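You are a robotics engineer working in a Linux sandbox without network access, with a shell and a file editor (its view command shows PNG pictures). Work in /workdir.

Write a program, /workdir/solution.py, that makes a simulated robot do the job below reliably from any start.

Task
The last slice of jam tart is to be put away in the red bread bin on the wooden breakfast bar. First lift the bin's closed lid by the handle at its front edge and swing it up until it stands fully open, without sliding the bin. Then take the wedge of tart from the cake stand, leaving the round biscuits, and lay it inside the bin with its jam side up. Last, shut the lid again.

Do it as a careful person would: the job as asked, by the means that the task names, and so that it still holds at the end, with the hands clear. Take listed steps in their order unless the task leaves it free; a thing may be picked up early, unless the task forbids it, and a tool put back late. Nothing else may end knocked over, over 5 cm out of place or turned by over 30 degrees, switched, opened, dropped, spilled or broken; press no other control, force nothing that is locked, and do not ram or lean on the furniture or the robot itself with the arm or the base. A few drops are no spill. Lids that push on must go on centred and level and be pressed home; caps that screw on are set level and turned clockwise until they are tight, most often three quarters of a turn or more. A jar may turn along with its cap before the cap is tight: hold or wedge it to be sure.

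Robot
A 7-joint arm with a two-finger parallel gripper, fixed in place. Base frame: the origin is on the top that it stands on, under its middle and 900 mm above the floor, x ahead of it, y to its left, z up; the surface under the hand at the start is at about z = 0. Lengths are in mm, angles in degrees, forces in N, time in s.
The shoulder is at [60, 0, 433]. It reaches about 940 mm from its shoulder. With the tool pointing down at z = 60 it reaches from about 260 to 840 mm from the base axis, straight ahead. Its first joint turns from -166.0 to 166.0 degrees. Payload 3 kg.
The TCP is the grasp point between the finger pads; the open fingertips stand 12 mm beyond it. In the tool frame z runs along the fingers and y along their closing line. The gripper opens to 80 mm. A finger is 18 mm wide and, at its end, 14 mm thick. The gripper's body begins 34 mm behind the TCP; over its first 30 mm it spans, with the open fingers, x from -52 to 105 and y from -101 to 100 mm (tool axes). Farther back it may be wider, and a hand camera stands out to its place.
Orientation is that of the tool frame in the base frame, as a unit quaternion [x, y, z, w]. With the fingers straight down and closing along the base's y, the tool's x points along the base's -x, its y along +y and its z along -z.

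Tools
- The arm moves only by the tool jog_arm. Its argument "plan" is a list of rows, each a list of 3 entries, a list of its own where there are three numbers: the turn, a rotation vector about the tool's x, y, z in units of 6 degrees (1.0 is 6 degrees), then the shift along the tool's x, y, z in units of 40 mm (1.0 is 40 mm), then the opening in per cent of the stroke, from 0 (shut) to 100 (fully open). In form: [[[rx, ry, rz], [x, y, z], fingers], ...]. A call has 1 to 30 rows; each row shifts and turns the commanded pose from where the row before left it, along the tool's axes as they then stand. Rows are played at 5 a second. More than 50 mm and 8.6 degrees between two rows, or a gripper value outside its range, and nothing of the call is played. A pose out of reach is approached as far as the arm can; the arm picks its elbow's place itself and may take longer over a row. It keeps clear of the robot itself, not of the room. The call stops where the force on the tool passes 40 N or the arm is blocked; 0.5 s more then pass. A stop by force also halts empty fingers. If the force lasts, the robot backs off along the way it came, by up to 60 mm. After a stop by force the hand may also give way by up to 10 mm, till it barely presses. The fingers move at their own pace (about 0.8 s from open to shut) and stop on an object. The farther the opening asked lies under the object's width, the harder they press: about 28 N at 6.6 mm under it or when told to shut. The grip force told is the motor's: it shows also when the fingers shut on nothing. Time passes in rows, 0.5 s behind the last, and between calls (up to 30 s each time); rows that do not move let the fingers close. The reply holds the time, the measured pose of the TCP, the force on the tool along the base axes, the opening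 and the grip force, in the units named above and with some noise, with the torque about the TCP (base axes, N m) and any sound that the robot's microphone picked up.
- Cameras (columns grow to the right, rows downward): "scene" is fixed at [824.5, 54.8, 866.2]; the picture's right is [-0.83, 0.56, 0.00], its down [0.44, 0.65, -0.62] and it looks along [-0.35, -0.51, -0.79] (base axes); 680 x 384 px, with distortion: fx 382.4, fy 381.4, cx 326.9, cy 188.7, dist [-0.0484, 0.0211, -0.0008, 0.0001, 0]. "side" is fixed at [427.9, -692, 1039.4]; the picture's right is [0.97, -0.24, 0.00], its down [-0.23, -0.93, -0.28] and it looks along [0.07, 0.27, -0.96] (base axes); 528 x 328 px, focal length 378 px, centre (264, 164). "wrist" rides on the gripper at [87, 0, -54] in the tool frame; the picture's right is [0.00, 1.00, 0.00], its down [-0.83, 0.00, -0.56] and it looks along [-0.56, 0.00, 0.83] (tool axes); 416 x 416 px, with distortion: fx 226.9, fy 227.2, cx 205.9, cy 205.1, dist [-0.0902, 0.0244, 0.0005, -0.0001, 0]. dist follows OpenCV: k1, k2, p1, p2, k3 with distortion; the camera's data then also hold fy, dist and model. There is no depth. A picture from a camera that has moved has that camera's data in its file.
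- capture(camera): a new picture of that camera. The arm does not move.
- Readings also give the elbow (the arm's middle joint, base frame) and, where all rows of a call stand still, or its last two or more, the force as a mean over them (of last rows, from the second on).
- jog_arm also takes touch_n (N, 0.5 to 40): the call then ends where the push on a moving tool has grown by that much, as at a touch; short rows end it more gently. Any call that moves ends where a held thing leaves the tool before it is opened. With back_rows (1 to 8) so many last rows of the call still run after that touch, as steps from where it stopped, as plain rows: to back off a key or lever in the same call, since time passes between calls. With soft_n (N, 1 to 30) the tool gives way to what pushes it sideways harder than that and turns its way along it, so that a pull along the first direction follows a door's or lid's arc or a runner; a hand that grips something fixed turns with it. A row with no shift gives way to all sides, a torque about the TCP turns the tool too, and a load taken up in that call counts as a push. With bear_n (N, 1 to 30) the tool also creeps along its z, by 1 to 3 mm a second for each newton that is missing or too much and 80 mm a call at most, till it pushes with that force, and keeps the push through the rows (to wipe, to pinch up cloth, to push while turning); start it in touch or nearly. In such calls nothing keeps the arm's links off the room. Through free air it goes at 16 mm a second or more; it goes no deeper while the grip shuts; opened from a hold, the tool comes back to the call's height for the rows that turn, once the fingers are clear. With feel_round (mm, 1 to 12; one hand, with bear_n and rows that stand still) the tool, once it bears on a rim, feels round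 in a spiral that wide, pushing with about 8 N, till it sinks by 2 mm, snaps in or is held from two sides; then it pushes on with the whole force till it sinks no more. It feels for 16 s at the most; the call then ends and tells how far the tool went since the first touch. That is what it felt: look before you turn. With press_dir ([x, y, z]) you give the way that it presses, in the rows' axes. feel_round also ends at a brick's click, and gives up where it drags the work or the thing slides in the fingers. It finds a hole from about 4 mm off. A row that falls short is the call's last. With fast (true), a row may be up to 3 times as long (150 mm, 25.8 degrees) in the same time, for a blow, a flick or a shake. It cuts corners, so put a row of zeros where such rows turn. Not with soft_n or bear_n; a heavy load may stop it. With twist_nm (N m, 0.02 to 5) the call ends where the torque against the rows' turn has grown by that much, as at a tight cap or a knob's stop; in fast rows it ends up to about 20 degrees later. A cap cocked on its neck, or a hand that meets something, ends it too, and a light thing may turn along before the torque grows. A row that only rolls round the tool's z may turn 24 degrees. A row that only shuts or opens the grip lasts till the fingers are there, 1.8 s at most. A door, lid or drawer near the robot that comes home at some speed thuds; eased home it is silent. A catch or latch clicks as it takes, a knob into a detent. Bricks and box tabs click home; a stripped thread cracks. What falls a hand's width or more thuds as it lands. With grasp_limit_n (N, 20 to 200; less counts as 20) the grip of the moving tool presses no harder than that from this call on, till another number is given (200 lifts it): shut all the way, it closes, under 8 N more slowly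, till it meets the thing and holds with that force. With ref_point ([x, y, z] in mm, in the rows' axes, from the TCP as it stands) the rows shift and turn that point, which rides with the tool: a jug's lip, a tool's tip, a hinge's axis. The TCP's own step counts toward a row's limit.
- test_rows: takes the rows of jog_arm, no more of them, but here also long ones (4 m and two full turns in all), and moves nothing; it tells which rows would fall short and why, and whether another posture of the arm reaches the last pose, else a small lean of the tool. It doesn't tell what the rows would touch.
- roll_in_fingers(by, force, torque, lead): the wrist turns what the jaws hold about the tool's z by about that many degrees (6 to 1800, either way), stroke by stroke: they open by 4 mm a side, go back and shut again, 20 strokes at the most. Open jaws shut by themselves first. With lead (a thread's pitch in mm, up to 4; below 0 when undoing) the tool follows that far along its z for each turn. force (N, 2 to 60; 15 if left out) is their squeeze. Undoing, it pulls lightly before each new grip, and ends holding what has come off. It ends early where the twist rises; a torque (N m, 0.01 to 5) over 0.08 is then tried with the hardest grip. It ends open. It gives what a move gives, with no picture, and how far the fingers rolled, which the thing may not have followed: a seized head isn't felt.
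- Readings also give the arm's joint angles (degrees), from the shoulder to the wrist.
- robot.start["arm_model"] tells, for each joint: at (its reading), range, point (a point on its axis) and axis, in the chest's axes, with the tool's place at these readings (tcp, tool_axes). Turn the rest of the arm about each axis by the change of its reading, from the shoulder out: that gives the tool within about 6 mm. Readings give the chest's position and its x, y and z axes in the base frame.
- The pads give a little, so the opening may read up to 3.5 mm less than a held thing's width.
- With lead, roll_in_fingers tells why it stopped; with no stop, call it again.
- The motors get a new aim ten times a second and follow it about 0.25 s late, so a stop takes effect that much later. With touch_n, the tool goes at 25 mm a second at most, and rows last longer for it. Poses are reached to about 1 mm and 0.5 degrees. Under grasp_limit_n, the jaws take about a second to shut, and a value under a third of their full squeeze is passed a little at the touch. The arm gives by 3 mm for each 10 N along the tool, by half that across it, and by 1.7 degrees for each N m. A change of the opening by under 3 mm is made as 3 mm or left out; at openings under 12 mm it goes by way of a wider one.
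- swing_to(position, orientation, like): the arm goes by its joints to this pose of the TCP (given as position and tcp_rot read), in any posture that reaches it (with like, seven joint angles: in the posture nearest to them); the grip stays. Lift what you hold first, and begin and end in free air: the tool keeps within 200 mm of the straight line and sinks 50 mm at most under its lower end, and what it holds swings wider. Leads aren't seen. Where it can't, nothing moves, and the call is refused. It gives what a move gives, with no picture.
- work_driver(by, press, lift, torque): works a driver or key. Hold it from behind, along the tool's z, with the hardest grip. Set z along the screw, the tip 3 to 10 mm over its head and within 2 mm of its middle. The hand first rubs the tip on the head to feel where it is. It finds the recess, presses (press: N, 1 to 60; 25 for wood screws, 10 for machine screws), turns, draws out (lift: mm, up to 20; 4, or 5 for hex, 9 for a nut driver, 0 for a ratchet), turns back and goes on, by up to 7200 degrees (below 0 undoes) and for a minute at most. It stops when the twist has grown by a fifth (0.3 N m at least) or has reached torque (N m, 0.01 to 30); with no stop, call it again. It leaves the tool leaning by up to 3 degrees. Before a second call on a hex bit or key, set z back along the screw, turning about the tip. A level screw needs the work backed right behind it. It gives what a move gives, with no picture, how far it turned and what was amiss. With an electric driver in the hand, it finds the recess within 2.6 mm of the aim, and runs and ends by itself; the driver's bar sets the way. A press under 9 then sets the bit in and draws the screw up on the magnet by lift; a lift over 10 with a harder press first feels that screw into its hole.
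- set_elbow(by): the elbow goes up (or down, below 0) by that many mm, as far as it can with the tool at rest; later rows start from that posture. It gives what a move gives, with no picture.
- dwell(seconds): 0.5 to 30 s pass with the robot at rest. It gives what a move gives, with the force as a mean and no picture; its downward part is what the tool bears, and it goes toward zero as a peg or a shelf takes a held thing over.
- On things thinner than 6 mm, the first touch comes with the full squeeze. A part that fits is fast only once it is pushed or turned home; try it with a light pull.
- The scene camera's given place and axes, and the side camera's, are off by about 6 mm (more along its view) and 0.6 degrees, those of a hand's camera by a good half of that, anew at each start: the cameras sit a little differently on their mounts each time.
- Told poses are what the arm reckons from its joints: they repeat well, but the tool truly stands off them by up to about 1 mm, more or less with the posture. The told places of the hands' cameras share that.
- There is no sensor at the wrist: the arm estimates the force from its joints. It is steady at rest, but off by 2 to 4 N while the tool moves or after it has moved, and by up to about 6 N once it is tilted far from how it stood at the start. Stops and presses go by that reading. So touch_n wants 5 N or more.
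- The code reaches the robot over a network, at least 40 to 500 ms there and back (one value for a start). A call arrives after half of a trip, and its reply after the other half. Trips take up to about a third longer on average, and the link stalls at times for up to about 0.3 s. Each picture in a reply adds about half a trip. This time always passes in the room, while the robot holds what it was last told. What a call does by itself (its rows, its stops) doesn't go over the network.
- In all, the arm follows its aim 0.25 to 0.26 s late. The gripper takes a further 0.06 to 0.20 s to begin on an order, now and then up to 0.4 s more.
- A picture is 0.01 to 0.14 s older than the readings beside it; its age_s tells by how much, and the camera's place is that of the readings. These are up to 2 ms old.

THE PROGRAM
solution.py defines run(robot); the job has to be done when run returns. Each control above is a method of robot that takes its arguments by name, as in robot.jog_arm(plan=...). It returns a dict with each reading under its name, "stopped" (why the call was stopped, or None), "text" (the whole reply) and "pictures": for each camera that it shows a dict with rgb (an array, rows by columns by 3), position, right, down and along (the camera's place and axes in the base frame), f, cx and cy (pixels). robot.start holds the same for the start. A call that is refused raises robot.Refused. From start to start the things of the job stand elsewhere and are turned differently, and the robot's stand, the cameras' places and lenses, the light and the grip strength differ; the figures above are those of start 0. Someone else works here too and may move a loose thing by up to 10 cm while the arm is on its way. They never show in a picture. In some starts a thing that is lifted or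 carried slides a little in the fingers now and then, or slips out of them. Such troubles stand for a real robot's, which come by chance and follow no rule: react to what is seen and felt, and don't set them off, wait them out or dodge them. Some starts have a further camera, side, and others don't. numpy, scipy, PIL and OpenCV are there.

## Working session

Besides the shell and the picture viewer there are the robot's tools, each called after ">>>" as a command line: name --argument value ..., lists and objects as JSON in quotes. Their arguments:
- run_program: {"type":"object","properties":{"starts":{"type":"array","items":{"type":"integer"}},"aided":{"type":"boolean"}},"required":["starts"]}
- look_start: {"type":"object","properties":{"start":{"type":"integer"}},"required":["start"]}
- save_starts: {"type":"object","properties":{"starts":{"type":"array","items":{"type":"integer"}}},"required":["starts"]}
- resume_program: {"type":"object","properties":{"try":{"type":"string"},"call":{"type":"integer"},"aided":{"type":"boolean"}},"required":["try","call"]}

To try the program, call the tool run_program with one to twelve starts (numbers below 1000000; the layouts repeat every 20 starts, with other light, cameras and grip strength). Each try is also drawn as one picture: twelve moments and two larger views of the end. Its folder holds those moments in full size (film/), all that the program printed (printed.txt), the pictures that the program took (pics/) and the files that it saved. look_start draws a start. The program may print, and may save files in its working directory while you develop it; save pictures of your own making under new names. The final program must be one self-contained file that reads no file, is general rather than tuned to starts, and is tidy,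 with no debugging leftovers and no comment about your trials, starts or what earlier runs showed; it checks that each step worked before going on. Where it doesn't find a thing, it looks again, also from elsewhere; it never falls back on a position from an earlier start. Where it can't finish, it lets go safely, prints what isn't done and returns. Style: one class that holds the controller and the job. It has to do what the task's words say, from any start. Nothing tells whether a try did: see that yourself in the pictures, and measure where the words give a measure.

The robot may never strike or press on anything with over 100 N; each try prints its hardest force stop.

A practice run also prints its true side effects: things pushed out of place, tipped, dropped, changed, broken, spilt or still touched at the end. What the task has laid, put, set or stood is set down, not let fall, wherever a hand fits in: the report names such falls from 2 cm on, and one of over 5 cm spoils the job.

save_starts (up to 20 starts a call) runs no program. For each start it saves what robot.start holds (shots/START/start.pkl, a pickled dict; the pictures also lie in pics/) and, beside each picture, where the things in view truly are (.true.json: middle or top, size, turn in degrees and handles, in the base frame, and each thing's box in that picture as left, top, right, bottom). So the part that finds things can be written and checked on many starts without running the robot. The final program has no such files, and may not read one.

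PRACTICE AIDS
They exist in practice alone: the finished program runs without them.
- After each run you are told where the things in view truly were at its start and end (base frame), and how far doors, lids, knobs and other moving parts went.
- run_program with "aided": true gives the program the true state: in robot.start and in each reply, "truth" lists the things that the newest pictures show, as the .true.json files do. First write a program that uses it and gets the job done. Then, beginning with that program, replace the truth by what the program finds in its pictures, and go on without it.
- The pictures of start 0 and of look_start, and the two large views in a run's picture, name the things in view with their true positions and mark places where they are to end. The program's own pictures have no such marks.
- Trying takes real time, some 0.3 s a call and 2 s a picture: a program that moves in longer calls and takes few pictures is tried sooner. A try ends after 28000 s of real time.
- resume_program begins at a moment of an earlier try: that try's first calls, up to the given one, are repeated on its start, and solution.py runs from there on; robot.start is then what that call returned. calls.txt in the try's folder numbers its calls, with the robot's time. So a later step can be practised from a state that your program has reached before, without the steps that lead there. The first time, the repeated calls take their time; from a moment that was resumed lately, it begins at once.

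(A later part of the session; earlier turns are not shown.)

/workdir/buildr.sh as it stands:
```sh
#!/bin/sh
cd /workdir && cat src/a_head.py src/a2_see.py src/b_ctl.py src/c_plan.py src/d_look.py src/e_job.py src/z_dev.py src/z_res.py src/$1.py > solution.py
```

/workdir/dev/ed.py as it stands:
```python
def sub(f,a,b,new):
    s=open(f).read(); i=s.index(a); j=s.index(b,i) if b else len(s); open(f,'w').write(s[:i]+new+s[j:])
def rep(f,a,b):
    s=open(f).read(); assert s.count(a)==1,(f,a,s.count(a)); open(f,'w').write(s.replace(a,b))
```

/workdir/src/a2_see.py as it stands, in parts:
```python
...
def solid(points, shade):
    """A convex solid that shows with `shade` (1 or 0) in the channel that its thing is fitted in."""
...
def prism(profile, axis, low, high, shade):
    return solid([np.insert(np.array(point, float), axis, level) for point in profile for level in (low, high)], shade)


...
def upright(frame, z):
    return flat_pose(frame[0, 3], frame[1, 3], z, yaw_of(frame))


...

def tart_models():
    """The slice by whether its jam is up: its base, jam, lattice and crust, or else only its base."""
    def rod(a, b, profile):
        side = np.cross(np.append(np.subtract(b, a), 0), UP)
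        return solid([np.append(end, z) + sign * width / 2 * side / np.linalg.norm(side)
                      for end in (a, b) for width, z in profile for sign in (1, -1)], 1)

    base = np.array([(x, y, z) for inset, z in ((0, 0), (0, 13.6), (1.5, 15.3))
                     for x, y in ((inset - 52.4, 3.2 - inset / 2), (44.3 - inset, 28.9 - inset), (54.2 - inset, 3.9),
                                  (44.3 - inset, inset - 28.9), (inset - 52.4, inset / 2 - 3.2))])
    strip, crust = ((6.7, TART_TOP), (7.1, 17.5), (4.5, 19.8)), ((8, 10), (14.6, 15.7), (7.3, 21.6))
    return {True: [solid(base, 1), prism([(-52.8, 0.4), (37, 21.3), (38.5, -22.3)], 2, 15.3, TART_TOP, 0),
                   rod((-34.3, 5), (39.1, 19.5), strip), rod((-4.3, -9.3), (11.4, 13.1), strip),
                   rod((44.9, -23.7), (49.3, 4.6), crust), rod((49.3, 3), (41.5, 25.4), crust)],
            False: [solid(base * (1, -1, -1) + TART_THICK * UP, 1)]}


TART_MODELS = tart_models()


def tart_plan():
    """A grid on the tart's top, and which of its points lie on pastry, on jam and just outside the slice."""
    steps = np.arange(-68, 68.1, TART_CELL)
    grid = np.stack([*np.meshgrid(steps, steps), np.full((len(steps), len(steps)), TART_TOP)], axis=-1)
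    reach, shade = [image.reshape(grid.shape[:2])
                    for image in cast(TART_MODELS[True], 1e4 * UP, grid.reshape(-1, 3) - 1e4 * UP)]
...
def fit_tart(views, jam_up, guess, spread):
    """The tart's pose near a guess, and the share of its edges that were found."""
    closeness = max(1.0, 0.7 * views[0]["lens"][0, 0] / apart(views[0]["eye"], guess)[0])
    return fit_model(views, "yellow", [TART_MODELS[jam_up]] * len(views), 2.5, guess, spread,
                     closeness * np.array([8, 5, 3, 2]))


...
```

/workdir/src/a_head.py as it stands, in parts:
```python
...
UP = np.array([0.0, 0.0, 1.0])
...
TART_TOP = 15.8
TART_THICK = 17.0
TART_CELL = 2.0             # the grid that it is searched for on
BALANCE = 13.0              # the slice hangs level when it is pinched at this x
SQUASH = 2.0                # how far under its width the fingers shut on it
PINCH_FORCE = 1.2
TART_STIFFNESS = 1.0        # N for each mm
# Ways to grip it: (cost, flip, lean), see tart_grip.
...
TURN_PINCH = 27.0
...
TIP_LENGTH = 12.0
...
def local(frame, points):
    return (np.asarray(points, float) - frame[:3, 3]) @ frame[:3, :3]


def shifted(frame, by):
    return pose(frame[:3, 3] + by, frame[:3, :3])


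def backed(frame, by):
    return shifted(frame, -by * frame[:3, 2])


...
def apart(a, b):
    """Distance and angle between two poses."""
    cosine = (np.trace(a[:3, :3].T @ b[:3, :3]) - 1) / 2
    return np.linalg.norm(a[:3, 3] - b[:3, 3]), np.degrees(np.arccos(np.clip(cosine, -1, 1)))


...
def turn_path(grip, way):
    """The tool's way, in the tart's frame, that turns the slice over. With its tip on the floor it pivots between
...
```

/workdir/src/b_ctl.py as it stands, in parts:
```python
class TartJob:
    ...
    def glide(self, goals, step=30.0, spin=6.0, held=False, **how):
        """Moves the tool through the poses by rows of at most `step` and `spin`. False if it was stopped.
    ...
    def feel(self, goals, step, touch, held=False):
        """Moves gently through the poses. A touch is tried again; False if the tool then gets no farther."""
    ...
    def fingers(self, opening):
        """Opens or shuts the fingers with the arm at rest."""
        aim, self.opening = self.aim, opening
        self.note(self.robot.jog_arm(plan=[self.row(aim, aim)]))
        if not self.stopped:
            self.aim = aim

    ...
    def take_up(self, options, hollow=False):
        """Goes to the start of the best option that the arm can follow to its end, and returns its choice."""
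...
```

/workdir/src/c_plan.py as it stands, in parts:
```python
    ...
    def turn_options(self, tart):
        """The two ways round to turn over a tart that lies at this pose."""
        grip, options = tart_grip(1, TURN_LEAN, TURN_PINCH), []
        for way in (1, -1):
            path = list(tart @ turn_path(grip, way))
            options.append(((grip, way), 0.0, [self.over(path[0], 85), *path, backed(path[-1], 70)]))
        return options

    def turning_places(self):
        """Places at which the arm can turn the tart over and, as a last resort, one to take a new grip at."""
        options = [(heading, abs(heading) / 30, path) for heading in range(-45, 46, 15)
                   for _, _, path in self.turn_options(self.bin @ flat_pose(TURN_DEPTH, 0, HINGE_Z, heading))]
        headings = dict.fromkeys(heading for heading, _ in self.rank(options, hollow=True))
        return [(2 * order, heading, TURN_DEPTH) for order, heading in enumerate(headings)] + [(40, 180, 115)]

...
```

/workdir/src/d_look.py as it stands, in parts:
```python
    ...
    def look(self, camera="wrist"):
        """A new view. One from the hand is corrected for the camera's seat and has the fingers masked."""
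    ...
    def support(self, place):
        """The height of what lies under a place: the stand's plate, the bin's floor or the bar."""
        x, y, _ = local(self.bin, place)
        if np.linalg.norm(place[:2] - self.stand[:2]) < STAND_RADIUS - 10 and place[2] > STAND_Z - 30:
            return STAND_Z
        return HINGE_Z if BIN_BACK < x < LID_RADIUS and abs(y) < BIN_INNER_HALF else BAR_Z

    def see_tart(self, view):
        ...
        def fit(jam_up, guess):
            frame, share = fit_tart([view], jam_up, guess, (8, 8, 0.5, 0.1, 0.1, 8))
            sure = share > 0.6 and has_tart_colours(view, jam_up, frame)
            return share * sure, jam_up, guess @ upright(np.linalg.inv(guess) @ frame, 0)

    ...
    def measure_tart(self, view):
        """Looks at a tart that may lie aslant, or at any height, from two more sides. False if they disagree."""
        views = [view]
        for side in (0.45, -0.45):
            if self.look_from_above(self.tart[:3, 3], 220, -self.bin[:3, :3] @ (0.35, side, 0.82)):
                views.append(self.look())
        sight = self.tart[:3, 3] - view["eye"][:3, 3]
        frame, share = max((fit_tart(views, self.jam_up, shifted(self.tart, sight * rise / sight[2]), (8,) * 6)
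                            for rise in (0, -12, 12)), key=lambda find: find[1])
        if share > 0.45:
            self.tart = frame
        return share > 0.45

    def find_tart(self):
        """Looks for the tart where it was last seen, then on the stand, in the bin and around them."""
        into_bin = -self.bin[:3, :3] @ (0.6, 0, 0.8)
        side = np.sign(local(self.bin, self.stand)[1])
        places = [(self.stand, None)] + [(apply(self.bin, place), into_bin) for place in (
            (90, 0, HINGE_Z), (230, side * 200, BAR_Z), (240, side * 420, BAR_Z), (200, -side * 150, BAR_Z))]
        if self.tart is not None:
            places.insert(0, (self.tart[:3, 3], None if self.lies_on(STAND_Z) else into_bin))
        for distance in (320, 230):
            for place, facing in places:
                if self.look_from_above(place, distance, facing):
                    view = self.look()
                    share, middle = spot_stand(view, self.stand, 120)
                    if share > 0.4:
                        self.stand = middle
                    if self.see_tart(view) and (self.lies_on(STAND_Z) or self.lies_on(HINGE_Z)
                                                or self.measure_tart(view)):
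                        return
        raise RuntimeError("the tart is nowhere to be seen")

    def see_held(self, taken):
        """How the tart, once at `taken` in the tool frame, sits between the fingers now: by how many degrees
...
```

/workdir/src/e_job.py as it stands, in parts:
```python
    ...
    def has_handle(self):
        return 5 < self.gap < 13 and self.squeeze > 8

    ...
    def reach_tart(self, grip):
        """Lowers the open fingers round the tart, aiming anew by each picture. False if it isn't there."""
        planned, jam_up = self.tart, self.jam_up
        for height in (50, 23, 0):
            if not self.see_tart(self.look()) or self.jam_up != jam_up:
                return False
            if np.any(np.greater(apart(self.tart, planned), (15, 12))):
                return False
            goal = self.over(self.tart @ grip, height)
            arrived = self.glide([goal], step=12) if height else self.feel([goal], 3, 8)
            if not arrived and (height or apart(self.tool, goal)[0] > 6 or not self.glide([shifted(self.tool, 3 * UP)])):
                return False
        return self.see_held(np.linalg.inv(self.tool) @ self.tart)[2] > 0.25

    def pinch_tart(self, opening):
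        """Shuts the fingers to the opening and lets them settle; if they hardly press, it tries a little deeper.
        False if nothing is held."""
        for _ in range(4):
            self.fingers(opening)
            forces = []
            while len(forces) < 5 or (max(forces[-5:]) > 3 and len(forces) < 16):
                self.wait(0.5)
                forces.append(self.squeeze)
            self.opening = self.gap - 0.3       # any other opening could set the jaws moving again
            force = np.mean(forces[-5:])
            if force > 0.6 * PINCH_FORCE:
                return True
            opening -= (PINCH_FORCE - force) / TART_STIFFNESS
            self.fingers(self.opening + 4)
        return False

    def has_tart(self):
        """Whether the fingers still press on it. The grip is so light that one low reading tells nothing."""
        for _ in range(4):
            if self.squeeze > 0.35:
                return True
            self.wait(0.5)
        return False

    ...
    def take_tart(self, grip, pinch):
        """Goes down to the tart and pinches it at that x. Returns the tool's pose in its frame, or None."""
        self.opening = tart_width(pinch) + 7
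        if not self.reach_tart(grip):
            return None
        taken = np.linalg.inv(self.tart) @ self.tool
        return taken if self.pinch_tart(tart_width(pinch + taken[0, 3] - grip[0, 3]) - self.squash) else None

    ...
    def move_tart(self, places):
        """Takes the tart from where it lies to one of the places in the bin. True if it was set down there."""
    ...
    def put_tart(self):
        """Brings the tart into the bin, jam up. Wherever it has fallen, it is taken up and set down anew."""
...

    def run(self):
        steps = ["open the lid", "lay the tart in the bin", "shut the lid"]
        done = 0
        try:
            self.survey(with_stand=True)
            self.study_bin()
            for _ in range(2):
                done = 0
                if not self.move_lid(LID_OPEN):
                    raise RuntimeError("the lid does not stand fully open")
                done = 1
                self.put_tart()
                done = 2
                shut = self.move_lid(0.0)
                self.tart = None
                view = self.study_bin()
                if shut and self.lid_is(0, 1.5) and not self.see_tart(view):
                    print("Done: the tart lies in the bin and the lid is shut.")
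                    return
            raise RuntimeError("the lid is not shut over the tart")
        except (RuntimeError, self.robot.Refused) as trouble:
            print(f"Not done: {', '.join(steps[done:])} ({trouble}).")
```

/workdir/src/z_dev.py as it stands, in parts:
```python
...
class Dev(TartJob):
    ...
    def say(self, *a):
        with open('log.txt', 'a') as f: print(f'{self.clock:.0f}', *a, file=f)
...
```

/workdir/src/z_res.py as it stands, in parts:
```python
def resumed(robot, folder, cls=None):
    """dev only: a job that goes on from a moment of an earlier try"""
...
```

```bash
cd /workdir; cat src/z_dev.py src/z_res.py src/r1.py src/r2.py; cat dev/ev14.py dev/ed.py dev/summ.py dev/v.py
```

```text
import pickle, time, traceback
np.set_printoptions(precision=1, suppress=True, linewidth=200)
SK = flat_pose(0, 1.55, 0, -1.9)
class Dev(TartJob):
    truth = {}
    shots = []
    clock = 0
    def note(self, reply):
        super().note(reply); self.text = reply.get('text', ''); self.clock = reply.get('clock', 0)
        for t in reply.get('truth', []): self.truth[t['name']] = t
        if self.stopped: self.say('   stop:', self.stopped[:50], 'F', self.force)
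        if 'sound' in self.text.lower() or 'heard' in self.text.lower(): self.say('   text:', self.text[-160:])
    def say(self, *a):
        with open('log.txt', 'a') as f: print(f'{self.clock:.0f}', *a, file=f)
    def look(self, camera='wrist'):
        cap = self.robot.capture; keep = {}
        r = cap(camera=camera)
        for t in r.get('truth', []): self.truth[t['name']] = t
        class R:
            def capture(s, camera): return r
        robot, self.robot = self.robot, R()
        try: view = super().look(camera)
        finally: self.robot = robot
        self.shots.append(dict(what=camera, by=traceback.extract_stack()[-2].name, pic=r['pictures'][camera], tool=self.tool, gap=self.gap, squeeze=self.squeeze, camera=self.camera, mount=self.mount, bin=self.bin, tart=self.tart, jam_up=self.jam_up, lid=self.lid, stand=self.stand, clock=self.clock,
                               truth={k: v for k, v in self.truth.items() if k.startswith(('bread', 'jam', 'cake'))}))
        return view
    def tb(self):
        if 'bread bin' not in self.truth: return None
        piv = self.truth['bread bin lid']['pivot']; return flat_pose(piv[0], piv[1], 0, self.truth['bread bin']['yaw'] - 90)
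    def tt(self):
        t = self.truth.get('jam tart slice'); return t and flat_pose(*t['centre'][:2], t['centre'][2] - 8.5, t['yaw']) @ (SK if t['tilt'] < 90 else flat_pose(0, -1.55, 0, 1.9))
    def err(self, F, T):
        if T is None or F is None: return ''
        d = np.linalg.inv(T) @ F; return np.array([*d[:3, 3], yaw_of(d)])
    def see_bin(self, view):
        old = self.bin; ok = super().see_bin(view)
        self.say(f'#{len(self.shots)-1} bin', ok, 'lid', round(self.lid, 1), 'd', self.err(self.bin, old)[[0, 1, 3]], 'err', self.err(self.bin, self.tb()), self.truth.get('bread bin lid', {}).get('now', '')); return ok
    def see_tart(self, view):
        old = self.tart; ok = super().see_tart(view)
        self.say(f'#{len(self.shots)-1} tart', ok, *(('sh', round(fit_tart([view], self.jam_up, self.tart, (2, 2, .5, .1, .1, 2))[1], 2), 'up' if self.jam_up else 'DOWN', 'd', self.err(self.tart, old), 'err', self.err(self.tart, self.tt())) if ok else ())); return ok
    def see_held(self, taken):
        tip, sag, m = super().see_held(taken); t = self.truth.get('jam tart slice', {})
        self.say(f'#{len(self.shots)-1} held', tip, round(sag, 1), 'm', round(m, 2), f'{self.gap}/{self.squeeze}', 'tilt', t.get('tilt', ''), 'slid', self.err(self.tool @ taken, self.tt())); return tip, sag, m
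    def measure_tart(self, view):
        ok = super().measure_tart(view); t = self.truth.get('jam tart slice', {})
        self.say('measured', ok, local(self.bin, self.tart[:3, 3]), 'head', round(wrap(yaw_of(self.tart) - yaw_of(self.bin))), 'up', np.degrees(self.tart[2, :2]), 'true tilt', t.get('tilt'), 'err', self.err(self.tart, self.tt())); return ok
    def has_tart(self):
        ok = super().has_tart()
        if not ok: self.say('LOST at', self.tool[:3, 3])
        return ok
    def reach_tart(self, grip):
        ok = super().reach_tart(grip); self.say('reach', ok); return ok
    def take_up(self, options, hollow=False):
        c = super().take_up(options, hollow)
        if c is None: self.say('NO OPTION', traceback.extract_stack()[-2].name)
        elif isinstance(c, tuple) and len(c) == 5: self.say('hold', c)
        elif isinstance(c, tuple): self.say('grip', -np.sign(c[0][0, 0]), round(np.degrees(np.arcsin(c[0][0, 2]))), np.round(c[1]))
        return c
    def note_lid(self, hold):
        super().note_lid(hold); self.say(' lid', round(self.lid, 1), 'F', self.force, f'{self.gap}/{self.squeeze}')
    def pinch_tart(self, width):
        self.trace = []; ok = super().pinch_tart(width)
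        T = self.tt(); self.say('pinch', ok, 'W', round(width, 1), 'asked', round(self.opening, 1), 'hand', '' if T is None else local(T, self.tool[:3, 3]), ' '.join(self.trace)); self.trace = None; return ok
    trace = None
    def wait(self, seconds):
        super().wait(seconds)
        if self.trace is not None: self.trace.append(f'{self.gap}/{self.squeeze}')
    def fingers(self, opening):
        super().fingers(opening)
        if self.trace is not None: self.trace.append(f'[{opening:.1f}] {self.gap}/{self.squeeze}')
    def swing(self, goal):
        ok = super().swing(goal); d = np.degrees(self.q - goal)
        if not ok or abs(d).max() > 8: self.say('swing', ok, d, self.stopped)
        return ok
    def in_reach(self, goals):
        ok = super().in_reach(goals)
        if not ok: self.say('not in reach')
        return ok

def run(robot):
    job = Dev.__new__(Dev); job.__init__(robot)
    try: job.run()
    finally:
        job.say('mount', job.mount[:3, 3], Rotation.from_matrix(job.mount[:3, :3]).as_rotvec(degrees=True))
        pickle.dump(job.shots, open('shots.pkl', 'wb'))

def resumed(robot, folder, cls=None):
    """dev only: a job that goes on from a moment of an earlier try"""
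    import re
    cls = cls or Dev
    S = pickle.load(open(f'/workdir/runs/{folder}/shots.pkl', 'rb'))
    st = pickle.load(open('/workdir/shots/%d/start.pkl' % (int(folder.split('start')[1]) % 20), 'rb'))
    now = robot.start
    class R:
        start = st
    job = cls.__new__(cls); job.__init__(R); job.robot = robot
    s = [s for s in S if s['by'] == 'reach_tart'][-1]
    job.camera, job.mount, job.bin, job.stand, job.tart, job.lid = s['camera'], s['mount'], s['bin'], s['stand'], s['tart'], s['lid']
    job.pad_views = [0] * 9
    job.note(robot.dwell(seconds=0.5)); job.opening = job.gap - 0.3
    return job
def run(robot):
    job = resumed(robot, '020_start7')
    job.fingers(50); job.glide([shifted(job.tool, 40 * UP)])
    try: job.put_tart(); job.move_lid(0.0)
    finally: pickle.dump(job.shots, open('shots.pkl', 'wb'))
def run(robot):
    job = resumed(robot, '029_start19'); job.opening = 80; job.tart = job.bin @ flat_pose(85, 0, 30, 180)
    def st(tag):
        job.look(); t = job.truth['jam tart slice']
        job.say(f'#{len(job.shots)-1}', tag, f'{job.gap}/{job.squeeze}', 'tilt', t['tilt'], 'z', t['foot_top_z'], 'in tool', local(job.tool, t['centre']), 'F', job.force)
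    try:
        job.find_tart(); job.move_tart(job.turning_places()[:-1] + [(9, -15, 132)]); job.find_tart(); job.rank(job.turn_options(job.tart), True) or job.move_tart(job.turning_places())
        for k in range(2):
            job.find_tart()
            grip, way = job.take_up(job.turn_options(job.tart), hollow=True)
            taken = job.take_tart(grip, TURN_PINCH); st('pinched')
            path = job.tart @ turn_path(taken, way)
            for a, b in ((1, 3), (3, 5), (5, 8), (8, 11), (11, 12), (12, 13)):
                job.glide(path[a:b], step=5, spin=5); st(f'at {b-1}')
            job.fingers(75); st('open'); job.glide([backed(job.tool, 70)], step=10); st('back')
    finally: pickle.dump(job.shots, open('shots.pkl', 'wb'))
from set import *
import collections
def rod(a, b, profile,sh=1):
    side = np.cross(np.append(np.subtract(b, a), 0), UP)
    return [np.append(end, z) + sign * width / 2 * side / np.linalg.norm(side) for end in (a, b) for width, z in profile for sign in (1, -1)]
def base(levels): return np.array([(x, y, z) for inset, z in levels for x, y in ((inset - 52.4, 3.2 - inset / 2), (44.3 - inset, 28.9 - inset), (54.2 - inset, 3.9),(44.3 - inset, inset - 28.9), (inset - 52.4, inset / 2 - 3.2))])
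fl=lambda P,sh: solid(np.array(P)*(1,-1,-1)+17*UP,sh)
cr=((8,10),(14.6,15.7),(13,17)); C=[rod((44.9,-23.7),(49.3,4.6),cr),rod((49.3,3),(41.5,25.4),cr)]
ch=((1.3,0),(0,1.6),(0,13.6),(1.5,15.3))
V=dict(now=TART_MODELS[False],ch=[fl(base(ch),1)],chcr=[fl(base(ch),1)]+[fl(c,1) for c in C],chnan=[fl(base(ch),1)]+[fl(c,np.nan) for c in C],
  two=[fl(base(ch[:2]),1),fl(base(ch[1:]),0.5)]+[fl(c,0.5) for c in C])
R=collections.defaultdict(list); MV=collections.defaultdict(list)
for name,i,s in items(sys.argv[1].split(','),by=('find_tart','reach_tart','measure_tart')):
    t=s['truth']['jam tart slice']
    if t['tilt']<179: continue
    T=tartpose(s)@flat_pose(0,-1.55,0,1.9); v=mkview(s)
    if inview(v,T)<0.7 or apart(v['eye'],T)[0]>400: continue
    if s['by']!='reach_tart': MV[name,tuple(t['centre'])].append((v,T))
    for k,M in V.items():
        TART_MODELS[False]=M; F,sh=fit_tart([v],False,T,(8,8,.5,.1,.1,8)); R[name,s['by'][:5],k].append([*err(F,T)[[0,1,3]],sh])
for k in sorted(R): A=np.array(R[k]); print(*k,len(A),A.mean(0),A.std(0))
for key,L in MV.items():
  for k,M in V.items():
    TART_MODELS[False]=M; T=L[0][1]; F,sh=fit_tart([l[0] for l in L[:3]],False,T,(8,)*6); print(key[0],k,err(F,T),np.degrees(F[2,:2]),round(sh,2))
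def sub(f,a,b,new):
    s=open(f).read(); i=s.index(a); j=s.index(b,i) if b else len(s); open(f,'w').write(s[:i]+new+s[j:])
def rep(f,a,b):
    s=open(f).read(); assert s.count(a)==1,(f,a,s.count(a)); open(f,'w').write(s.replace(a,b))
import sys,glob,re
for d in sorted(glob.glob(f'/workdir/runs/{sys.argv[1]}_*'),key=lambda d:int(d.split('start')[1])):
    L=open(d+'/log.txt').read().splitlines(); print('==',d.split('/')[-1],open(d+'/printed.txt').read().strip()[:100] if 'Done:' not in open(d+'/printed.txt').read() else '')
    import numpy as np
    F=[np.linalg.norm([float(x) for x in re.search(r'F \[(.*?)\]',l).group(1).split()]) for l in L if '  lid ' in l]
    print('  maxF',round(max(F or [0]),1),'bin#',sum(' bin True' in l for l in L),[re.search(r'err (\[.*?\])',l).group(1) for l in L if ' bin True' in l and 'err [' in l][2:3],*[l.split(' ',1)[1] for l in L if ' hold ' in l or ' grip ' in l])
    for l in L:
        t=l.split(' ',1)[1]; show=any(k in t for k in ('pinch','NO OPT','swing','not in','bin False','LOST','text:'))
        if 'stop:' in t and 'changed' not in t and 'row 1: the held' not in t: show=True
        if 'tart False' in t and l is not L[-2]: show=True
        if 'tart True' in t:
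            m=re.search(r' d \[(.*?)\]',t); sh=float(t.split('sh ')[1].split()[0])
            if sh<0.6 or (m and max(abs(float(x)) for x in m.group(1).split())>3.5): show=True
        if ' held ' in t and t[0]=='#':
            v=[float(x) for a in re.findall(r'\[(.*?)\]',t) for x in a.split()]+[float(x) for x in t.split()[2:4]]
            if max(map(abs,v))>3: show=True
        if t.startswith('reach') and not(t.startswith('reach True') and float(t.split()[2])>0.8): show=True
        if show: print('  ',l.split(' ')[0],t[:190])
import sys
sys.path.insert(0,'/workdir/dev')
from lib import *
run=sys.argv[1]; idx=[int(a) for a in sys.argv[2].split(',')]; k=float(sys.argv[3]) if len(sys.argv)>3 else 1
S=pickle.load(open(f'/workdir/runs/{run}/shots.pkl','rb'))
ims=[]
for i in idx:
    im=bgr(S[i]['pic']); im=cv2.resize(im,None,fx=k,fy=k,interpolation=cv2.INTER_CUBIC)
    cv2.putText(im,f'#{i}',(4,16),0,0.6,(0,255,255),2); ims.append(im)
    t=S[i]['truth'].get('jam tart slice'); print(i,S[i]['by'],S[i]['clock'],t and {k:v for k,v in t.items() if k in('centre','size','yaw','foot_top_z','tilt')})
n=int(sys.argv[4]) if len(sys.argv)>4 else 3
while len(ims)%n: ims.append(ims[0]*0)
cv2.imwrite('/tmp/v.png',np.vstack([np.hstack(ims[i:i+n]) for i in range(0,len(ims),n)]))
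```

```bash
cd /workdir; cp -r src bak/src_033; cat > /tmp/e1.py <<'EOF'
exec(open('dev/ed.py').read())
sub('src/a2_see.py','def tart_models():','TART_MODELS = tart_models()','''def tart_models():
    """The slice by whether its jam is up: its base, jam, lattice and crust, or else its base and crust."""
    def base(levels):
        return np.array([(x, y, z) for inset, z in (*levels, (0, 13.6), (1.5, 15.3))
                         for x, y in ((inset - 52.4, 3.2 - inset / 2), (44.3 - inset, 28.9 - inset), (54.2 - inset, 3.9),
                                      (44.3 - inset, inset - 28.9), (inset - 52.4, inset / 2 - 3.2))])

    def rod(a, b, profile):
        side = np.cross(np.append(np.subtract(b, a), 0), UP)
        return np.array([np.append(end, z) + sign * width / 2 * side / np.linalg.norm(side)
                         for end in (a, b) for width, z in profile for sign in (1, -1)])

    def crust(top):
        profile = ((8, 10), (14.6, 15.7), top)
        return [rod((44.9, -23.7), (49.3, 4.6), profile), rod((49.3, 3), (41.5, 25.4), profile)]

    strip = ((6.7, TART_TOP), (7.1, 17.5), (4.5, 19.8))
    lattice = [rod((-34.3, 5), (39.1, 19.5), strip), rod((-4.3, -9.3), (11.4, 13.1), strip)]
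    jam = prism([(-52.8, 0.4), (37, 21.3), (38.5, -22.3)], 2, 15.3, TART_TOP, 0)
    return {True: [jam] + [solid(part, 1) for part in (base([(0, 0)]), *lattice, *crust((7.3, 21.6)))],
            False: [solid(part * (1, -1, -1) + TART_THICK * UP, 1)
                    for part in (base([(1.3, 0), (0, 1.6)]), *crust((13, TART_THICK)))]}


''')
rep('src/a_head.py','TART_CELL = 2.0             # the grid that it is searched for on\n','TART_CELL = 2.0             # the grid that it is searched for on\nLYING_FLAT = (8, 8, 0.5, 0.1, 0.1, 8)       # how far a fit may move it: along and about x, y and z\nLYING_ANYHOW = (8, 8, 8, 8, 8, 8)\n')
rep('src/d_look.py','fit_tart([view], jam_up, guess, (8, 8, 0.5, 0.1, 0.1, 8))','fit_tart([view], jam_up, guess, LYING_FLAT)')
sub('src/d_look.py','        frame, share = max((fit_tart(views, self.jam_up, shifted','    def find_tart','''        frame, share = max((fit_tart(views, self.jam_up, shifted(self.tart, sight * rise / sight[2]), LYING_ANYHOW)
                            for rise in (0, -12, 12)), key=lambda find: find[1])
        for z in (0.0, self.support(frame[:3, 3])):
            if np.all(np.less(apart(frame, upright(frame, z)), (5, 4))):
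                frame = upright(fit_tart(views, self.jam_up, upright(frame, z), LYING_FLAT)[0], z)
        if share > 0.45:
            self.tart = frame
        return share > 0.45

''')
sub('src/e_job.py','            arrived = self.glide([goal], step=12) if height','        return self.see_held(np.linalg.inv','''            arrived = self.glide([goal], step=12) if height else self.feel([goal], 3, 8)
            if not arrived and (height or apart(self.tool, goal)[0] > 6 or not self.glide([shifted(self.tool, UP)])):
                return False
''')
rep('src/e_job.py','''        False if nothing is held."""
        for _ in range(4):''','''        False if nothing is held."""
        least = opening - SQUASH
        for _ in range(3):''')
rep('src/e_job.py','force > 0.6 * PINCH_FORCE','force > PINCH_FORCE / 2')
rep('src/e_job.py','            opening -= (PINCH_FORCE - force) / TART_STIFFNESS\n','            opening = max(opening - (PINCH_FORCE - force) / TART_STIFFNESS, least)\n')
rep('src/e_job.py','''    def run(self):
''','''    def let_go(self):
        """Sets down what the fingers still hold, opens them and draws the hand back."""
        if self.opening < 80 and self.has_tart():
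            if not self.has_handle():
                drop = self.tool[2, 3] - TIP_LENGTH - self.support(self.tool[:3, 3])
                self.feel([shifted(self.tool, -drop * UP)], 4, 8)
            self.fingers(self.gap + 14)
            self.feel([backed(self.tool, 60)], 5, 10)

    def run(self):
''')
rep('src/e_job.py','''({trouble}).")
''','''({trouble}).")
            self.let_go()
''')
EOF
python3 /tmp/e1.py
cat > src/r2.py <<'EOF'
def run(robot):
    job = resumed(robot, '033_start19'); job.opening = 75; job.jam_up = False
    def st(tag):
        job.look(); t = job.truth['jam tart slice']
        job.say(f'#{len(job.shots)-1}', tag, f'{job.gap}/{job.squeeze}', 'tilt', t['tilt'], 'z', t['foot_top_z'], 'in tool', local(job.tool, t['centre']), 'F', job.force)
    try:
        for k in range(3):
            job.find_tart()
            c = job.take_up(job.turn_options(job.tart), hollow=True)
            if c is None:
                job.move_tart(job.turning_places()); job.find_tart(); c = job.take_up(job.turn_options(job.tart), hollow=True)
            grip, way = c
            taken = job.take_tart(grip, TURN_PINCH); st('pinched')
            path = job.tart @ turn_path(taken, way)
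            for a, b in ((1, 3), (3, 5), (5, 8), (8, 11), (11, 13)):
                job.glide(path[a:b], step=5, spin=5); st(f'at {b-1}')
            job.fingers(75); st('open'); job.glide([backed(job.tool, 70)], step=10); st('back')
    finally: pickle.dump(job.shots, open('shots.pkl', 'wb'))
EOF
./buildr.sh r2; tail -3 runs/033_start19/calls.txt
```

```text
214 334.7 s capture
215 337.1 s jog_arm
216 337.4 s capture
```

>>> resume_program --try "033_start19" --call 216 --aided true

```text
start 19: the program crashed; ended at 457 s after 79 calls; force stops 0; side effects: tart slice tipped; picture: runs/034_start19/film.png
truly, at the start (base frame, mm): bread bin lid middle [277.0, -325.0, 136.0], turned to -0.0 degrees (shut 0.0, open 78.0); jam tart slice middle [259.0, -713.0, 109.0], turned -74.0 degrees; bread bin middle [343.0, -320.0, 113.0], turned -86.0 degrees; grater presser middle [-203.0, -738.0, 196.0], turned to -0.0 degrees (shut 0.0, open 120.0); calculator key 7 middle [-57.0, -504.0, 16.0], slid to -0.0 (shut 0.0, open 3.0); calculator key 4 middle [-80.0, -509.0, 16.0], slid to -0.0 (shut 0.0, open 3.0); calculator key 1 middle [-104.0, -514.0, 16.0], slid to -0.0 (shut 0.0, open 3.0); calculator clear key middle [-128.0, -520.0, 16.0], slid to -0.0 (shut 0.0, open 3.0); calculator key 8 middle [-51.0, -527.0, 16.0], slid to -0.0 (shut 0.0, open 3.0); calculator key 5 middle [-75.0, -532.0, 16.0], slid to -0.0 (shut 0.0, open 3.0); calculator key 2 middle [-99.0, -538.0, 16.0], slid to -0.0 (shut 0.0, open 3.0); calculator key 0 middle [-123.0, -543.0, 16.0], slid to -0.0 (shut 0.0, open 3.0); walnut middle [-192.0, -298.0, 21.0], turned 10.0 degrees; calculator key 9 middle [-46.0, -551.0, 16.0], slid to -0.0 (shut 0.0, open 3.0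); calculator key 6 middle [-70.0, -556.0, 16.0], slid to -0.0 (shut 0.0, open 3.0); calculator key 3 middle [-94.0, -561.0, 16.0], slid to -0.0 (shut 0.0, open 3.0)
truly, at the end (base frame, mm): bread bin lid middle [467.0, -310.0, 160.0], turned to 78.0 degrees (shut 0.0, open 78.0); jam tart slice middle [279.0, -315.0, 38.0], turned 172.0 degrees; bread bin top [352.0, -319.0, 30.0], turned -86.0 degrees; bread bin middle [343.0, -319.0, 113.0], turned -86.0 degrees; dipped biscuit middle [305.0, -630.0, 106.0], turned -106.0 degrees; dipped biscuit middle [331.0, -648.0, 117.0], turned -105.0 degrees; chocolate chip biscuit middle [322.0, -688.0, 106.0], turned -105.0 degrees; calculator key 7 middle [-57.0, -504.0, 16.0], slid to -0.0 (shut 0.0, open 3.0); cake stand middle [302.0, -691.0, 63.0], turned -86.0 degrees; calculator key 8 middle [-51.0, -527.0, 16.0], slid to -0.0 (shut 0.0, open 3.0); calculator key 9 middle [-46.0, -551.0, 16.0], slid to -0.0 (shut 0.0, open 3.0); calculator key 4 middle [-80.0, -509.0, 16.0], slid to -0.0 (shut 0.0, open 3.0); calculator divide key middle [-41.0, -574.0, 16.0], slid to -0.0 (shut 0.0, open 3.0); calculator key 5 middle [-75.0, -532.0, 16.0], slid to -0.0 (shut 0.0, open 3.0); calculator middle [-62.0, -542.0, 7.0], turned -78.0 degrees; calculator key 6 middle [-70.0, -556.0, 16.0], slid to -0.0 (shut 0.0, open 3.0)
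truly, parts that move: bread bin lid turns from 0 (shut) to 78 (open) degrees: -0 at the start, -0 to 78 on the way, 78 at the end; grater presser turns from 0 (shut) to 120 (open) degrees: -0 at the start, -0 to -0 on the way, -0 at the end; calculator key 7 slides from 0 (shut) to 3 (open) mm: -0 at the start, -0 to -0 on the way, -0 at the end; calculator key 4 slides from 0 (shut) to 3 (open) mm: -0 at the start, -0 to -0 on the way, -0 at the end; calculator key 1 slides from 0 (shut) to 3 (open) mm: -0 at the start, -0 to -0 on the way, -0 at the end; calculator clear key slides from 0 (shut) to 3 (open) mm: -0 at the start, -0 to -0 on the way, -0 at the end; calculator key 8 slides from 0 (shut) to 3 (open) mm: -0 at the start, -0 to -0 on the way, -0 at the end; calculator key 5 slides from 0 (shut) to 3 (open) mm: -0 at the start, -0 to -0 on the way, -0 at the end
Traceback (most recent call last):
  File "solution.py", line 1490, in run
    grip, way = c
    ^^^^^^^^^
TypeError: cannot unpack non-iterable NoneType object
```

```bash
cd /workdir; cat runs/034_start19/log.txt | cut -c1-200
```

```text
344 #0 tart True sh 0.78 DOWN d [11.3  1.5  0.  -1.2] err [-0.1  0.4 -2.7 -0.7]
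350 measured True [126.9 -10.8  30. ] head -8 up [0. 0.] true tilt 180 err [ 0.2  0.6 -0.5 -0.2]
359 grip 1.0 -45 1
359 #3 tart True sh 0.7 DOWN d [-1.3 -0.4  0.   0.2] err [-1.1  0.2 -0.5  0.1]
363 #4 tart True sh 0.81 DOWN d [-0.2  0.1  0.  -0.3] err [-1.3  0.2 -0.5 -0.2]
365 #5 tart True sh 0.85 DOWN d [0.4 0.  0.  0.2] err [-1.   0.2 -0.5  0. ]
369 #6 held 0 0.0 m 0.76 57.0/0.1 tilt 180 slid [-1.   0.2 -0.5  0. ]
369 reach True
377 pinch True W 47.8 asked 46.9 hand [17.7  0.2 16.4] [47.8] 46.0/1.5 49.0/0.1 47.2/1.1 47.2/0.7 47.2/0.8 47.2/0.7
377 #7 pinched 47.2/0.7 tilt 180 z [30.0, 47.0] in tool [ 6.8  1.6 18.1] F [0.3 0.8 1.5]
380 #8 at 2 47.2/0.6 tilt 156 z [29.0, 90.0] in tool [-3.9  1.  22.3] F [-1.8  0.2  1.1]
383 #9 at 4 47.2/0.1 tilt 180 z [30.0, 47.0] in tool [-41.2   2.2  51. ] F [-1.   0.8  1.8]
389 #10 at 7 47.2/0.0 tilt 180 z [30.0, 47.0] in tool [-16.7 -27.2  49.6] F [-0.9  0.6  2. ]
394 #11 at 10 47.2/0.1 tilt 180 z [30.0, 47.0] in tool [13.6 -1.7 50.4] F [-1.4  2.   2. ]
398 #12 at 12 47.0/0.1 tilt 180 z [27.0, 45.0] in tool [-26.2  -1.1  43. ] F [ 0.5  0.6 12.1]
400 #13 open 75.0/0.0 tilt 180 z [29.0, 47.0] in tool [-27.2   2.5  41.8] F [0.  0.5 3.3]
403 #14 back 75.0/0.1 tilt 180 z [29.0, 47.0] in tool [-29.5   0.3 108.8] F [-0.7 -0.4 -0.9]
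408 #15 tart True sh 0.87 DOWN d [-18.7   0.3   0.   -1.6] err [2.3 2.2 0.5 0.5]
408 NO OPTION run
417 grip -1.0 0 [ 25. 132. 245.  56.   0.]
417 #16 tart True sh 0.87 DOWN d [ 0.1 -1.4  0.  -0.5] err [ 2.4  0.8  0.5 -0. ]
420 #17 tart True sh 0.84 DOWN d [-1.4  0.   0.   0.4] err [0.9 0.8 0.5 0.4]
422 #18 tart True sh 0.84 DOWN d [-1.5 -0.   0.   0. ] err [-0.6  0.8  0.5  0.4]
426 #19 held 4 2.8 m 0.76 49.0/0.0 tilt 180 slid [-0.6  0.8  0.5  0.4]
426 reach True
435 pinch True W 40.9 asked 40.5 hand [ 4.1  0.8 13.8] [40.9] 40.8/0.3 40.8/0.5 40.8/0.8 40.8/0.7 40.8/0.6 40.8/1.0
442 LOST at [ 277.3 -313.8   63.6]
447 LOST at [ 277.3 -313.8   63.6]
456 #20 tart True sh 0.9 DOWN d [3.9 1.  0.  0.6] err [1.  1.5 0.5 1. ]
456 NO OPTION run
```

```bash
cd /workdir; for d in runs/02[0-9]_* runs/03*; do [ -f $d/log.txt ] && grep -h -E "pinch (True|False)|LOST" $d/log.txt | sed "s#^#${d#runs/} #" | cut -c1-230; done
```

```text
020_start11 100 pinch True W 40.1 asked 40.1 hand [ 4.5 -0.5 15.7] [40.1] 41.1/2.1 40.7/1.6 40.7/1.4 40.7/1.2 40.7/1.5 40.7/1.4 40.7/1.0
020_start11 107 LOST at [ 293.3 -572.8  132.5]
020_start11 112 LOST at [ 293.3 -572.8  132.5]
020_start11 139 pinch True W 38.9 asked 38.9 hand [ 4.  -0.8 15.5] [38.9] 38.7/5.8 39.4/1.5 39.4/1.5 39.4/1.3 39.4/1.6 39.4/1.0 39.4/1.1
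020_start18 74 pinch True W 39.3 asked 39.3 hand [ 2.7  0.2 14.1] [39.3] 40.1/1.5 39.5/1.6 39.5/1.3 39.5/0.6 39.5/1.1 39.5/1.3 39.5/1.2
020_start2 64 pinch True W 40.0 asked 40.0 hand [ 1.4  0.2 17.2] [40.0] 41.0/1.0 40.6/1.2 40.6/1.1 40.6/1.3 40.6/1.4 40.6/1.4 40.6/1.2
020_start3 77 pinch True W 39.7 asked 38.7 hand [ 5.4  0.5 16. ] [39.7] 38.8/17.9 39.8/3.3 40.2/0.8 39.9/0.1 40.0/0.8 40.0/0.4 40.0/0.5 [43.0] 43.0/0.1 [38.7] 37.5/1.6 37.4/1.3 37.4/1.5 37.4/1.7 37.4/1.2 37.4/1.4 37.4/1.6
020_start6 68 pinch True W 40.4 asked 40.4 hand [ 2.8 -0.5 14.3] [40.4] 40.0/1.5 39.8/1.6 39.8/0.7 39.8/1.3 39.8/1.4 39.8/1.3 39.8/0.5
020_start7 75 pinch True W 39.7 asked 39.7 hand [ 5.2  0.6 15.3] [39.7] 39.0/8.4 40.2/1.5 39.9/1.4 39.9/0.7 39.9/1.1 39.9/1.0 39.9/0.8
020_start7 88 LOST at [418.1 422.9 135.7]
020_start7 92 LOST at [418.1 422.9 135.7]
028_start7 114 pinch True W 40.7 asked 38.7 hand [ 4.4 -0.5 14.6] [40.7] 39.3/2.2 39.0/2.0 39.0/1.3 39.0/1.4 39.0/1.3
029_start13 82 pinch True W 40.3 asked 40.0 hand [ 1.8 -0.5 14.8] [40.3] 40.3/0.8 40.3/1.4 40.3/1.2 40.3/0.9 40.3/0.8
029_start14 64 pinch True W 40.9 asked 40.2 hand [ 4.3  0.4 14.6] [40.9] 40.5/1.3 40.5/0.9 40.5/1.1 40.5/0.7 40.5/1.3
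029_start14 94 pinch True W 38.8 asked 38.6 hand [ 2.8 -0.3 15.5] [38.8] 38.5/7.3 39.4/0.8 38.9/1.6 38.9/1.1 38.9/1.5
029_start15 66 pinch True W 40.7 asked 40.5 hand [ 5.4  0.5 15.1] [40.7] 34.9/10.8 40.8/1.0 40.8/1.1 40.8/1.4 40.8/0.9
029_start17 65 pinch True W 40.6 asked 39.6 hand [ 3.1 -0.6 15.9] [40.6] 39.9/1.8 39.9/1.5 39.9/1.7 39.9/1.4 39.9/1.4
029_start19 73 pinch True W 40.5 asked 39.3 hand [ 2.9 -0.2 14.9] [40.5] 39.8/1.4 39.6/1.4 39.6/1.7 39.6/1.8 39.6/1.7
029_start25 64 pinch True W 41.0 asked 41.1 hand [ 5.7 -1.  15.3] [41.0] 41.6/2.0 41.4/0.5 41.4/1.5 41.4/0.8 41.4/0.9
029_start25 92 pinch True W 39.4 asked 39.3 hand [ 3.9 -0.6 15.3] [39.4] 40.0/2.5 39.6/0.9 39.6/1.2 39.6/1.6 39.6/0.5
029_start28 62 pinch True W 40.7 asked 40.4 hand [ 2.2  0.3 15.6] [40.7] 41.1/1.4 40.7/0.8 40.7/0.9 40.7/1.2 40.7/0.9
029_start3 64 pinch True W 40.4 asked 39.9 hand [ 4.5  0.2 15.3] [40.4] 40.2/1.3 40.2/1.5 40.2/1.0 40.2/0.6 40.2/1.2
029_start3 81 LOST at [355.5 489.6  89.8]
029_start3 86 LOST at [355.5 489.6  89.8]
029_start32 64 pinch True W 40.6 asked 40.4 hand [ 6.2 -0.5 15. ] [40.6] 41.4/1.7 40.9/0.0 35.4/0.8 40.7/1.5 40.7/0.9
029_start32 90 pinch True W 39.8 asked 39.5 hand [ 3.3 -0.3 15. ] [39.8] 40.0/1.7 39.8/0.6 39.8/0.8 39.8/0.9 39.8/1.0
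029_start36 68 pinch True W 40.1 asked 40.2 hand [ 2.9 -0.3 15.4] [40.1] 40.7/1.5 40.5/1.3 40.5/1.1 40.5/1.1 40.5/0.7
032_start19 135 pinch True W 40.7 asked 39.7 hand [ 1.5 -0.  15. ] [40.7] 41.0/1.0 40.8/0.1 40.8/0.3 40.8/0.4 40.8/0.2 [44.5] 44.8/0.1 [39.7] 39.8/0.5 40.0/0.2 40.0/0.4 40.0/1.0 40.0/0.7
032_start19 142 LOST at [ 302.5 -323.5   65.5]
032_start19 148 LOST at [ 302.5 -323.5   65.5]
033_start19 138 pinch True W 40.4 asked 38.3 hand [ 2.8 -0.5 14.5] [40.4] 33.8/11.2 40.6/0.1 40.6/0.3 40.6/0.5 40.6/0.3 40.6/0.1 [44.3] 44.6/0.1 [39.5] 38.8/1.3 38.6/1.3 38.6/1.9 38.6/1.6 38.6/1.5 38.6/1.5
033_start19 235 pinch True W 48.0 asked 45.3 hand [17.2 -0.3 15.9] [48.0] 47.8/0.4 47.6/0.3 47.6/0.4 47.6/0.6 47.6/0.4 47.6/0.3 [51.3] 51.6/0.0 [47.2] 46.8/0.6 46.8/0.7 46.8/0.9 46.8/0.6 46.8/0.3 46.8/1.0 [50.5] 50.8/0.0 [46.7] 45
033_start19 311 pinch True W 48.0 asked 44.9 hand [17.1  1.1 19.5] [48.0] 48.0/0.8 48.0/0.1 48.0/0.2 48.0/0.1 48.0/0.3 48.0/0.1 [51.7] 52.0/0.1 [47.0] 45.8/3.3 45.2/1.4 45.2/1.3 45.2/1.4 45.2/1.1 45.2/1.9
034_start19 377 pinch True W 47.8 asked 46.9 hand [17.7  0.2 16.4] [47.8] 46.0/1.5 49.0/0.1 47.2/1.1 47.2/0.7 47.2/0.8 47.2/0.7
034_start19 435 pinch True W 40.9 asked 40.5 hand [ 4.1  0.8 13.8] [40.9] 40.8/0.3 40.8/0.5 40.8/0.8 40.8/0.7 40.8/0.6 40.8/1.0
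034_start19 442 LOST at [ 277.3 -313.8   63.6]
034_start19 447 LOST at [ 277.3 -313.8   63.6]
```

```bash
cd /workdir; cat > /tmp/e1.py <<'EOF'
exec(open('dev/ed.py').read())
rep('src/e_job.py','force > PINCH_FORCE / 2','force > LEAST_PINCH')
rep('src/a_head.py','PINCH_FORCE = 1.2\n','PINCH_FORCE = 1.3\nLEAST_PINCH = 0.8\n')
EOF
python3 /tmp/e1.py
cat > src/r3.py <<'EOF'
class Dev2(Dev):
    def st(job, tag):
        job.look(); t = job.truth['jam tart slice']
        job.say(f'#{len(job.shots)-1}', tag, f'{job.gap}/{job.squeeze}', 'tilt', t['tilt'], 'z', t['foot_top_z'], 'in tool', local(job.tool, t['centre']), 'F', job.force)
    def glide(self, goals, step=30.0, spin=6.0, held=False, **how):
        if step == 5 and spin == 5:
            for a, b in ((0, 2), (2, 4), (4, 7), (7, 10), (10, 12)):
                ok = super().glide(goals[a:b], step=5, spin=5); self.st(f'at {b}')
            return ok
        return super().glide(goals, step, spin, held, **how)
def run(robot):
    job = resumed(robot, '033_start19', Dev2); job.opening = 75; job.jam_up = False
    try: job.put_tart()
    finally: pickle.dump(job.shots, open('shots.pkl', 'wb'))
EOF
./buildr.sh r3
```

```text
(no output)
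```

>>> resume_program --try "033_start19" --call 216 --aided true

```text
start 19: the program crashed; ended at 512 s after 117 calls; force stops 0; side effects: tart slice tipped; jam tart slice was let fall 3 cm into its place; picture: runs/035_start19/film.png
truly, at the start (base frame, mm): bread bin lid middle [277.0, -325.0, 136.0], turned to -0.0 degrees (shut 0.0, open 78.0); jam tart slice middle [259.0, -713.0, 109.0], turned -74.0 degrees; bread bin middle [343.0, -320.0, 113.0], turned -86.0 degrees; grater presser middle [-203.0, -738.0, 196.0], turned to -0.0 degrees (shut 0.0, open 120.0); calculator key 7 middle [-57.0, -504.0, 16.0], slid to -0.0 (shut 0.0, open 3.0); calculator key 4 middle [-80.0, -509.0, 16.0], slid to -0.0 (shut 0.0, open 3.0); calculator key 1 middle [-104.0, -514.0, 16.0], slid to -0.0 (shut 0.0, open 3.0); calculator clear key middle [-128.0, -520.0, 16.0], slid to -0.0 (shut 0.0, open 3.0); calculator key 8 middle [-51.0, -527.0, 16.0], slid to -0.0 (shut 0.0, open 3.0); calculator key 5 middle [-75.0, -532.0, 16.0], slid to -0.0 (shut 0.0, open 3.0); calculator key 2 middle [-99.0, -538.0, 16.0], slid to -0.0 (shut 0.0, open 3.0); calculator key 0 middle [-123.0, -543.0, 16.0], slid to -0.0 (shut 0.0, open 3.0); walnut middle [-192.0, -298.0, 21.0], turned 10.0 degrees; calculator key 9 middle [-46.0, -551.0, 16.0], slid to -0.0 (shut 0.0, open 3.0); calculator key 6 middle [-70.0, -556.0, 16.0], slid to -0.0 (shut 0.0, open 3.0); calculator key 3 middle [-94.0, -561.0, 16.0], slid to -0.0 (shut 0.0, open 3.0)
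truly, at the end (base frame, mm): bread bin lid middle [467.0, -310.0, 160.0], turned to 78.0 degrees (shut 0.0, open 78.0); jam tart slice middle [311.0, -346.0, 38.0], turned -127.0 degrees; bread bin top [352.0, -319.0, 30.0], turned -86.0 degrees; bread bin middle [343.0, -319.0, 113.0], turned -86.0 degrees; dipped biscuit middle [305.0, -630.0, 106.0], turned -106.0 degrees; dipped biscuit middle [331.0, -648.0, 117.0], turned -105.0 degrees; chocolate chip biscuit middle [322.0, -688.0, 106.0], turned -105.0 degrees; cake stand middle [302.0, -691.0, 63.0], turned -86.0 degrees; calculator key 7 middle [-57.0, -504.0, 16.0], slid to -0.0 (shut 0.0, open 3.0); calculator key 8 middle [-51.0, -527.0, 16.0], slid to -0.0 (shut 0.0, open 3.0); cocoa biscuit middle [360.0, -737.0, 106.0], turned -106.0 degrees; calculator key 9 middle [-46.0, -551.0, 16.0], slid to -0.0 (shut 0.0, open 3.0); calculator divide key middle [-41.0, -574.0, 16.0], slid to -0.0 (shut 0.0, open 3.0); calculator key 4 middle [-80.0, -509.0, 16.0], slid to -0.0 (shut 0.0, open 3.0); calculator middle [-62.0, -542.0, 7.0], turned -78.0 degrees; calculator key 5 middle [-75.0, -532.0, 16.0], slid to -0.0 (shut 0.0, open 3.0)
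truly, parts that move: bread bin lid turns from 0 (shut) to 78 (open) degrees: -0 at the start, -0 to 78 on the way, 78 at the end; grater presser turns from 0 (shut) to 120 (open) degrees: -0 at the start, -0 to -0 on the way, -0 at the end; calculator key 7 slides from 0 (shut) to 3 (open) mm: -0 at the start, -0 to -0 on the way, -0 at the end; calculator key 4 slides from 0 (shut) to 3 (open) mm: -0 at the start, -0 to -0 on the way, -0 at the end; calculator key 1 slides from 0 (shut) to 3 (open) mm: -0 at the start, -0 to -0 on the way, -0 at the end; calculator clear key slides from 0 (shut) to 3 (open) mm: -0 at the start, -0 to -0 on the way, -0 at the end; calculator key 8 slides from 0 (shut) to 3 (open) mm: -0 at the start, -0 to -0 on the way, -0 at the end; calculator key 5 slides from 0 (shut) to 3 (open) mm: -0 at the start, -0 to -0 on the way, -0 at the end
Traceback (most recent call last):
  File "solution.py", line 1492, in run
    try: job.put_tart()
         ~~~~~~~~~~~~^^
  File "solution.py", line 1341, in put_tart
    raise RuntimeError("the tart could not be laid in with its jam side up")
RuntimeError: the tart could not be laid in with its jam side up
```

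```bash
cd /workdir; cat runs/035_start19/log.txt | grep -v "tart True" | cut -c1-250
```

```text
350 measured True [126.9 -10.8  30. ] head -8 up [0. 0.] true tilt 180 err [ 0.2  0.6 -0.5 -0.2]
359 grip 1.0 -45 1
369 #6 held 0 0.0 m 0.78 57.0/0.1 tilt 180 slid [-1.2  0.4 -0.5  0. ]
369 reach True
386 pinch True W 48.1 asked 46.9 hand [17.   0.6 16.3] [48.1] 48.2/1.0 48.0/0.2 48.0/0.6 48.0/0.7 48.0/0.6 48.0/0.2 [51.7] 52.0/0.1 [47.2] 47.4/0.3 47.2/0.6 47.2/1.0 47.2/0.8 47.2/0.6 47.2/1.3
389 #7 at 2 47.2/0.4 tilt 156 z [30.0, 90.0] in tool [-5.4  0.7 22.6] F [-2.   1.   0.9]
392 #8 at 4 47.2/0.1 tilt 180 z [30.0, 47.0] in tool [-53.1   3.   41.3] F [-1.   0.5  1.6]
397 #9 at 7 47.2/0.0 tilt 180 z [30.0, 47.0] in tool [-14.3 -39.8  41.1] F [-1.2  1.2  1.9]
402 #10 at 10 47.2/0.1 tilt 180 z [30.0, 47.0] in tool [26.  -3.  41.4] F [-0.3  2.6  2.7]
405 #11 at 12 47.2/1.1 tilt 180 z [28.0, 45.0] in tool [-14.7  -2.9  37. ] F [-0.9  0.5  6.3]
422 measured True [119.5  -9.   30. ] head -10 up [0. 0.] true tilt 180 err [ 0.8 -0.   0.5  0.2]
430 grip 1.0 -45 1
439 #18 held 0 0.0 m 0.8 57.0/0.1 tilt 180 slid [-0.8 -0.1  0.5  0.4]
439 reach True
450    stop: stopped in row 1: the held thing left the tool; th F [-2.  2.  3.]
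456 pinch True W 48.0 asked 46.7 hand [18.2  0.8 17.4] [48.0] 48.2/0.6 48.0/0.0 48.0/0.5 48.0/0.5 48.0/0.1 48.0/0.7 [51.7] 52.0/0.0 [47.0] 46.8/0.4 47.0/1.2 47.0/1.3 47.0/1.0 47.0/1.3 47.0/0.9
459 #19 at 2 46.8/0.8 tilt 155 z [29.0, 91.0] in tool [-4.5  1.  22.9] F [-3.   0.1  0.1]
462 #20 at 4 46.8/1.1 tilt 130 z [29.0, 124.0] in tool [-15.5   1.6  21.7] F [-0.6  1.7  0.2]
467 #21 at 7 47.0/0.4 tilt 102 z [18.0, 139.0] in tool [-8.9  0.9 23.2] F [-0.5 -0.2  0.6]
472 #22 at 10 46.8/0.2 tilt 180 z [30.0, 47.0] in tool [ -3.  -26.1  64.9] F [-0.9  0.   0.1]
475 #23 at 12 46.8/0.2 tilt 180 z [30.0, 47.0] in tool [-50.3 -26.3  52.8] F [ 1.8 -0.1  1.8]
485 NO OPTION turn_tart
485 NO OPTION move_tart
489 NO OPTION turn_tart
489 NO OPTION move_tart
491 NO OPTION turn_tart
491 NO OPTION move_tart
494 NO OPTION turn_tart
494 NO OPTION move_tart
496 NO OPTION turn_tart
496 NO OPTION move_tart
499 NO OPTION turn_tart
499 NO OPTION move_tart
501 NO OPTION turn_tart
501 NO OPTION move_tart
504 NO OPTION turn_tart
504 NO OPTION move_tart
506 NO OPTION turn_tart
506 NO OPTION move_tart
509 NO OPTION turn_tart
509 NO OPTION move_tart
```

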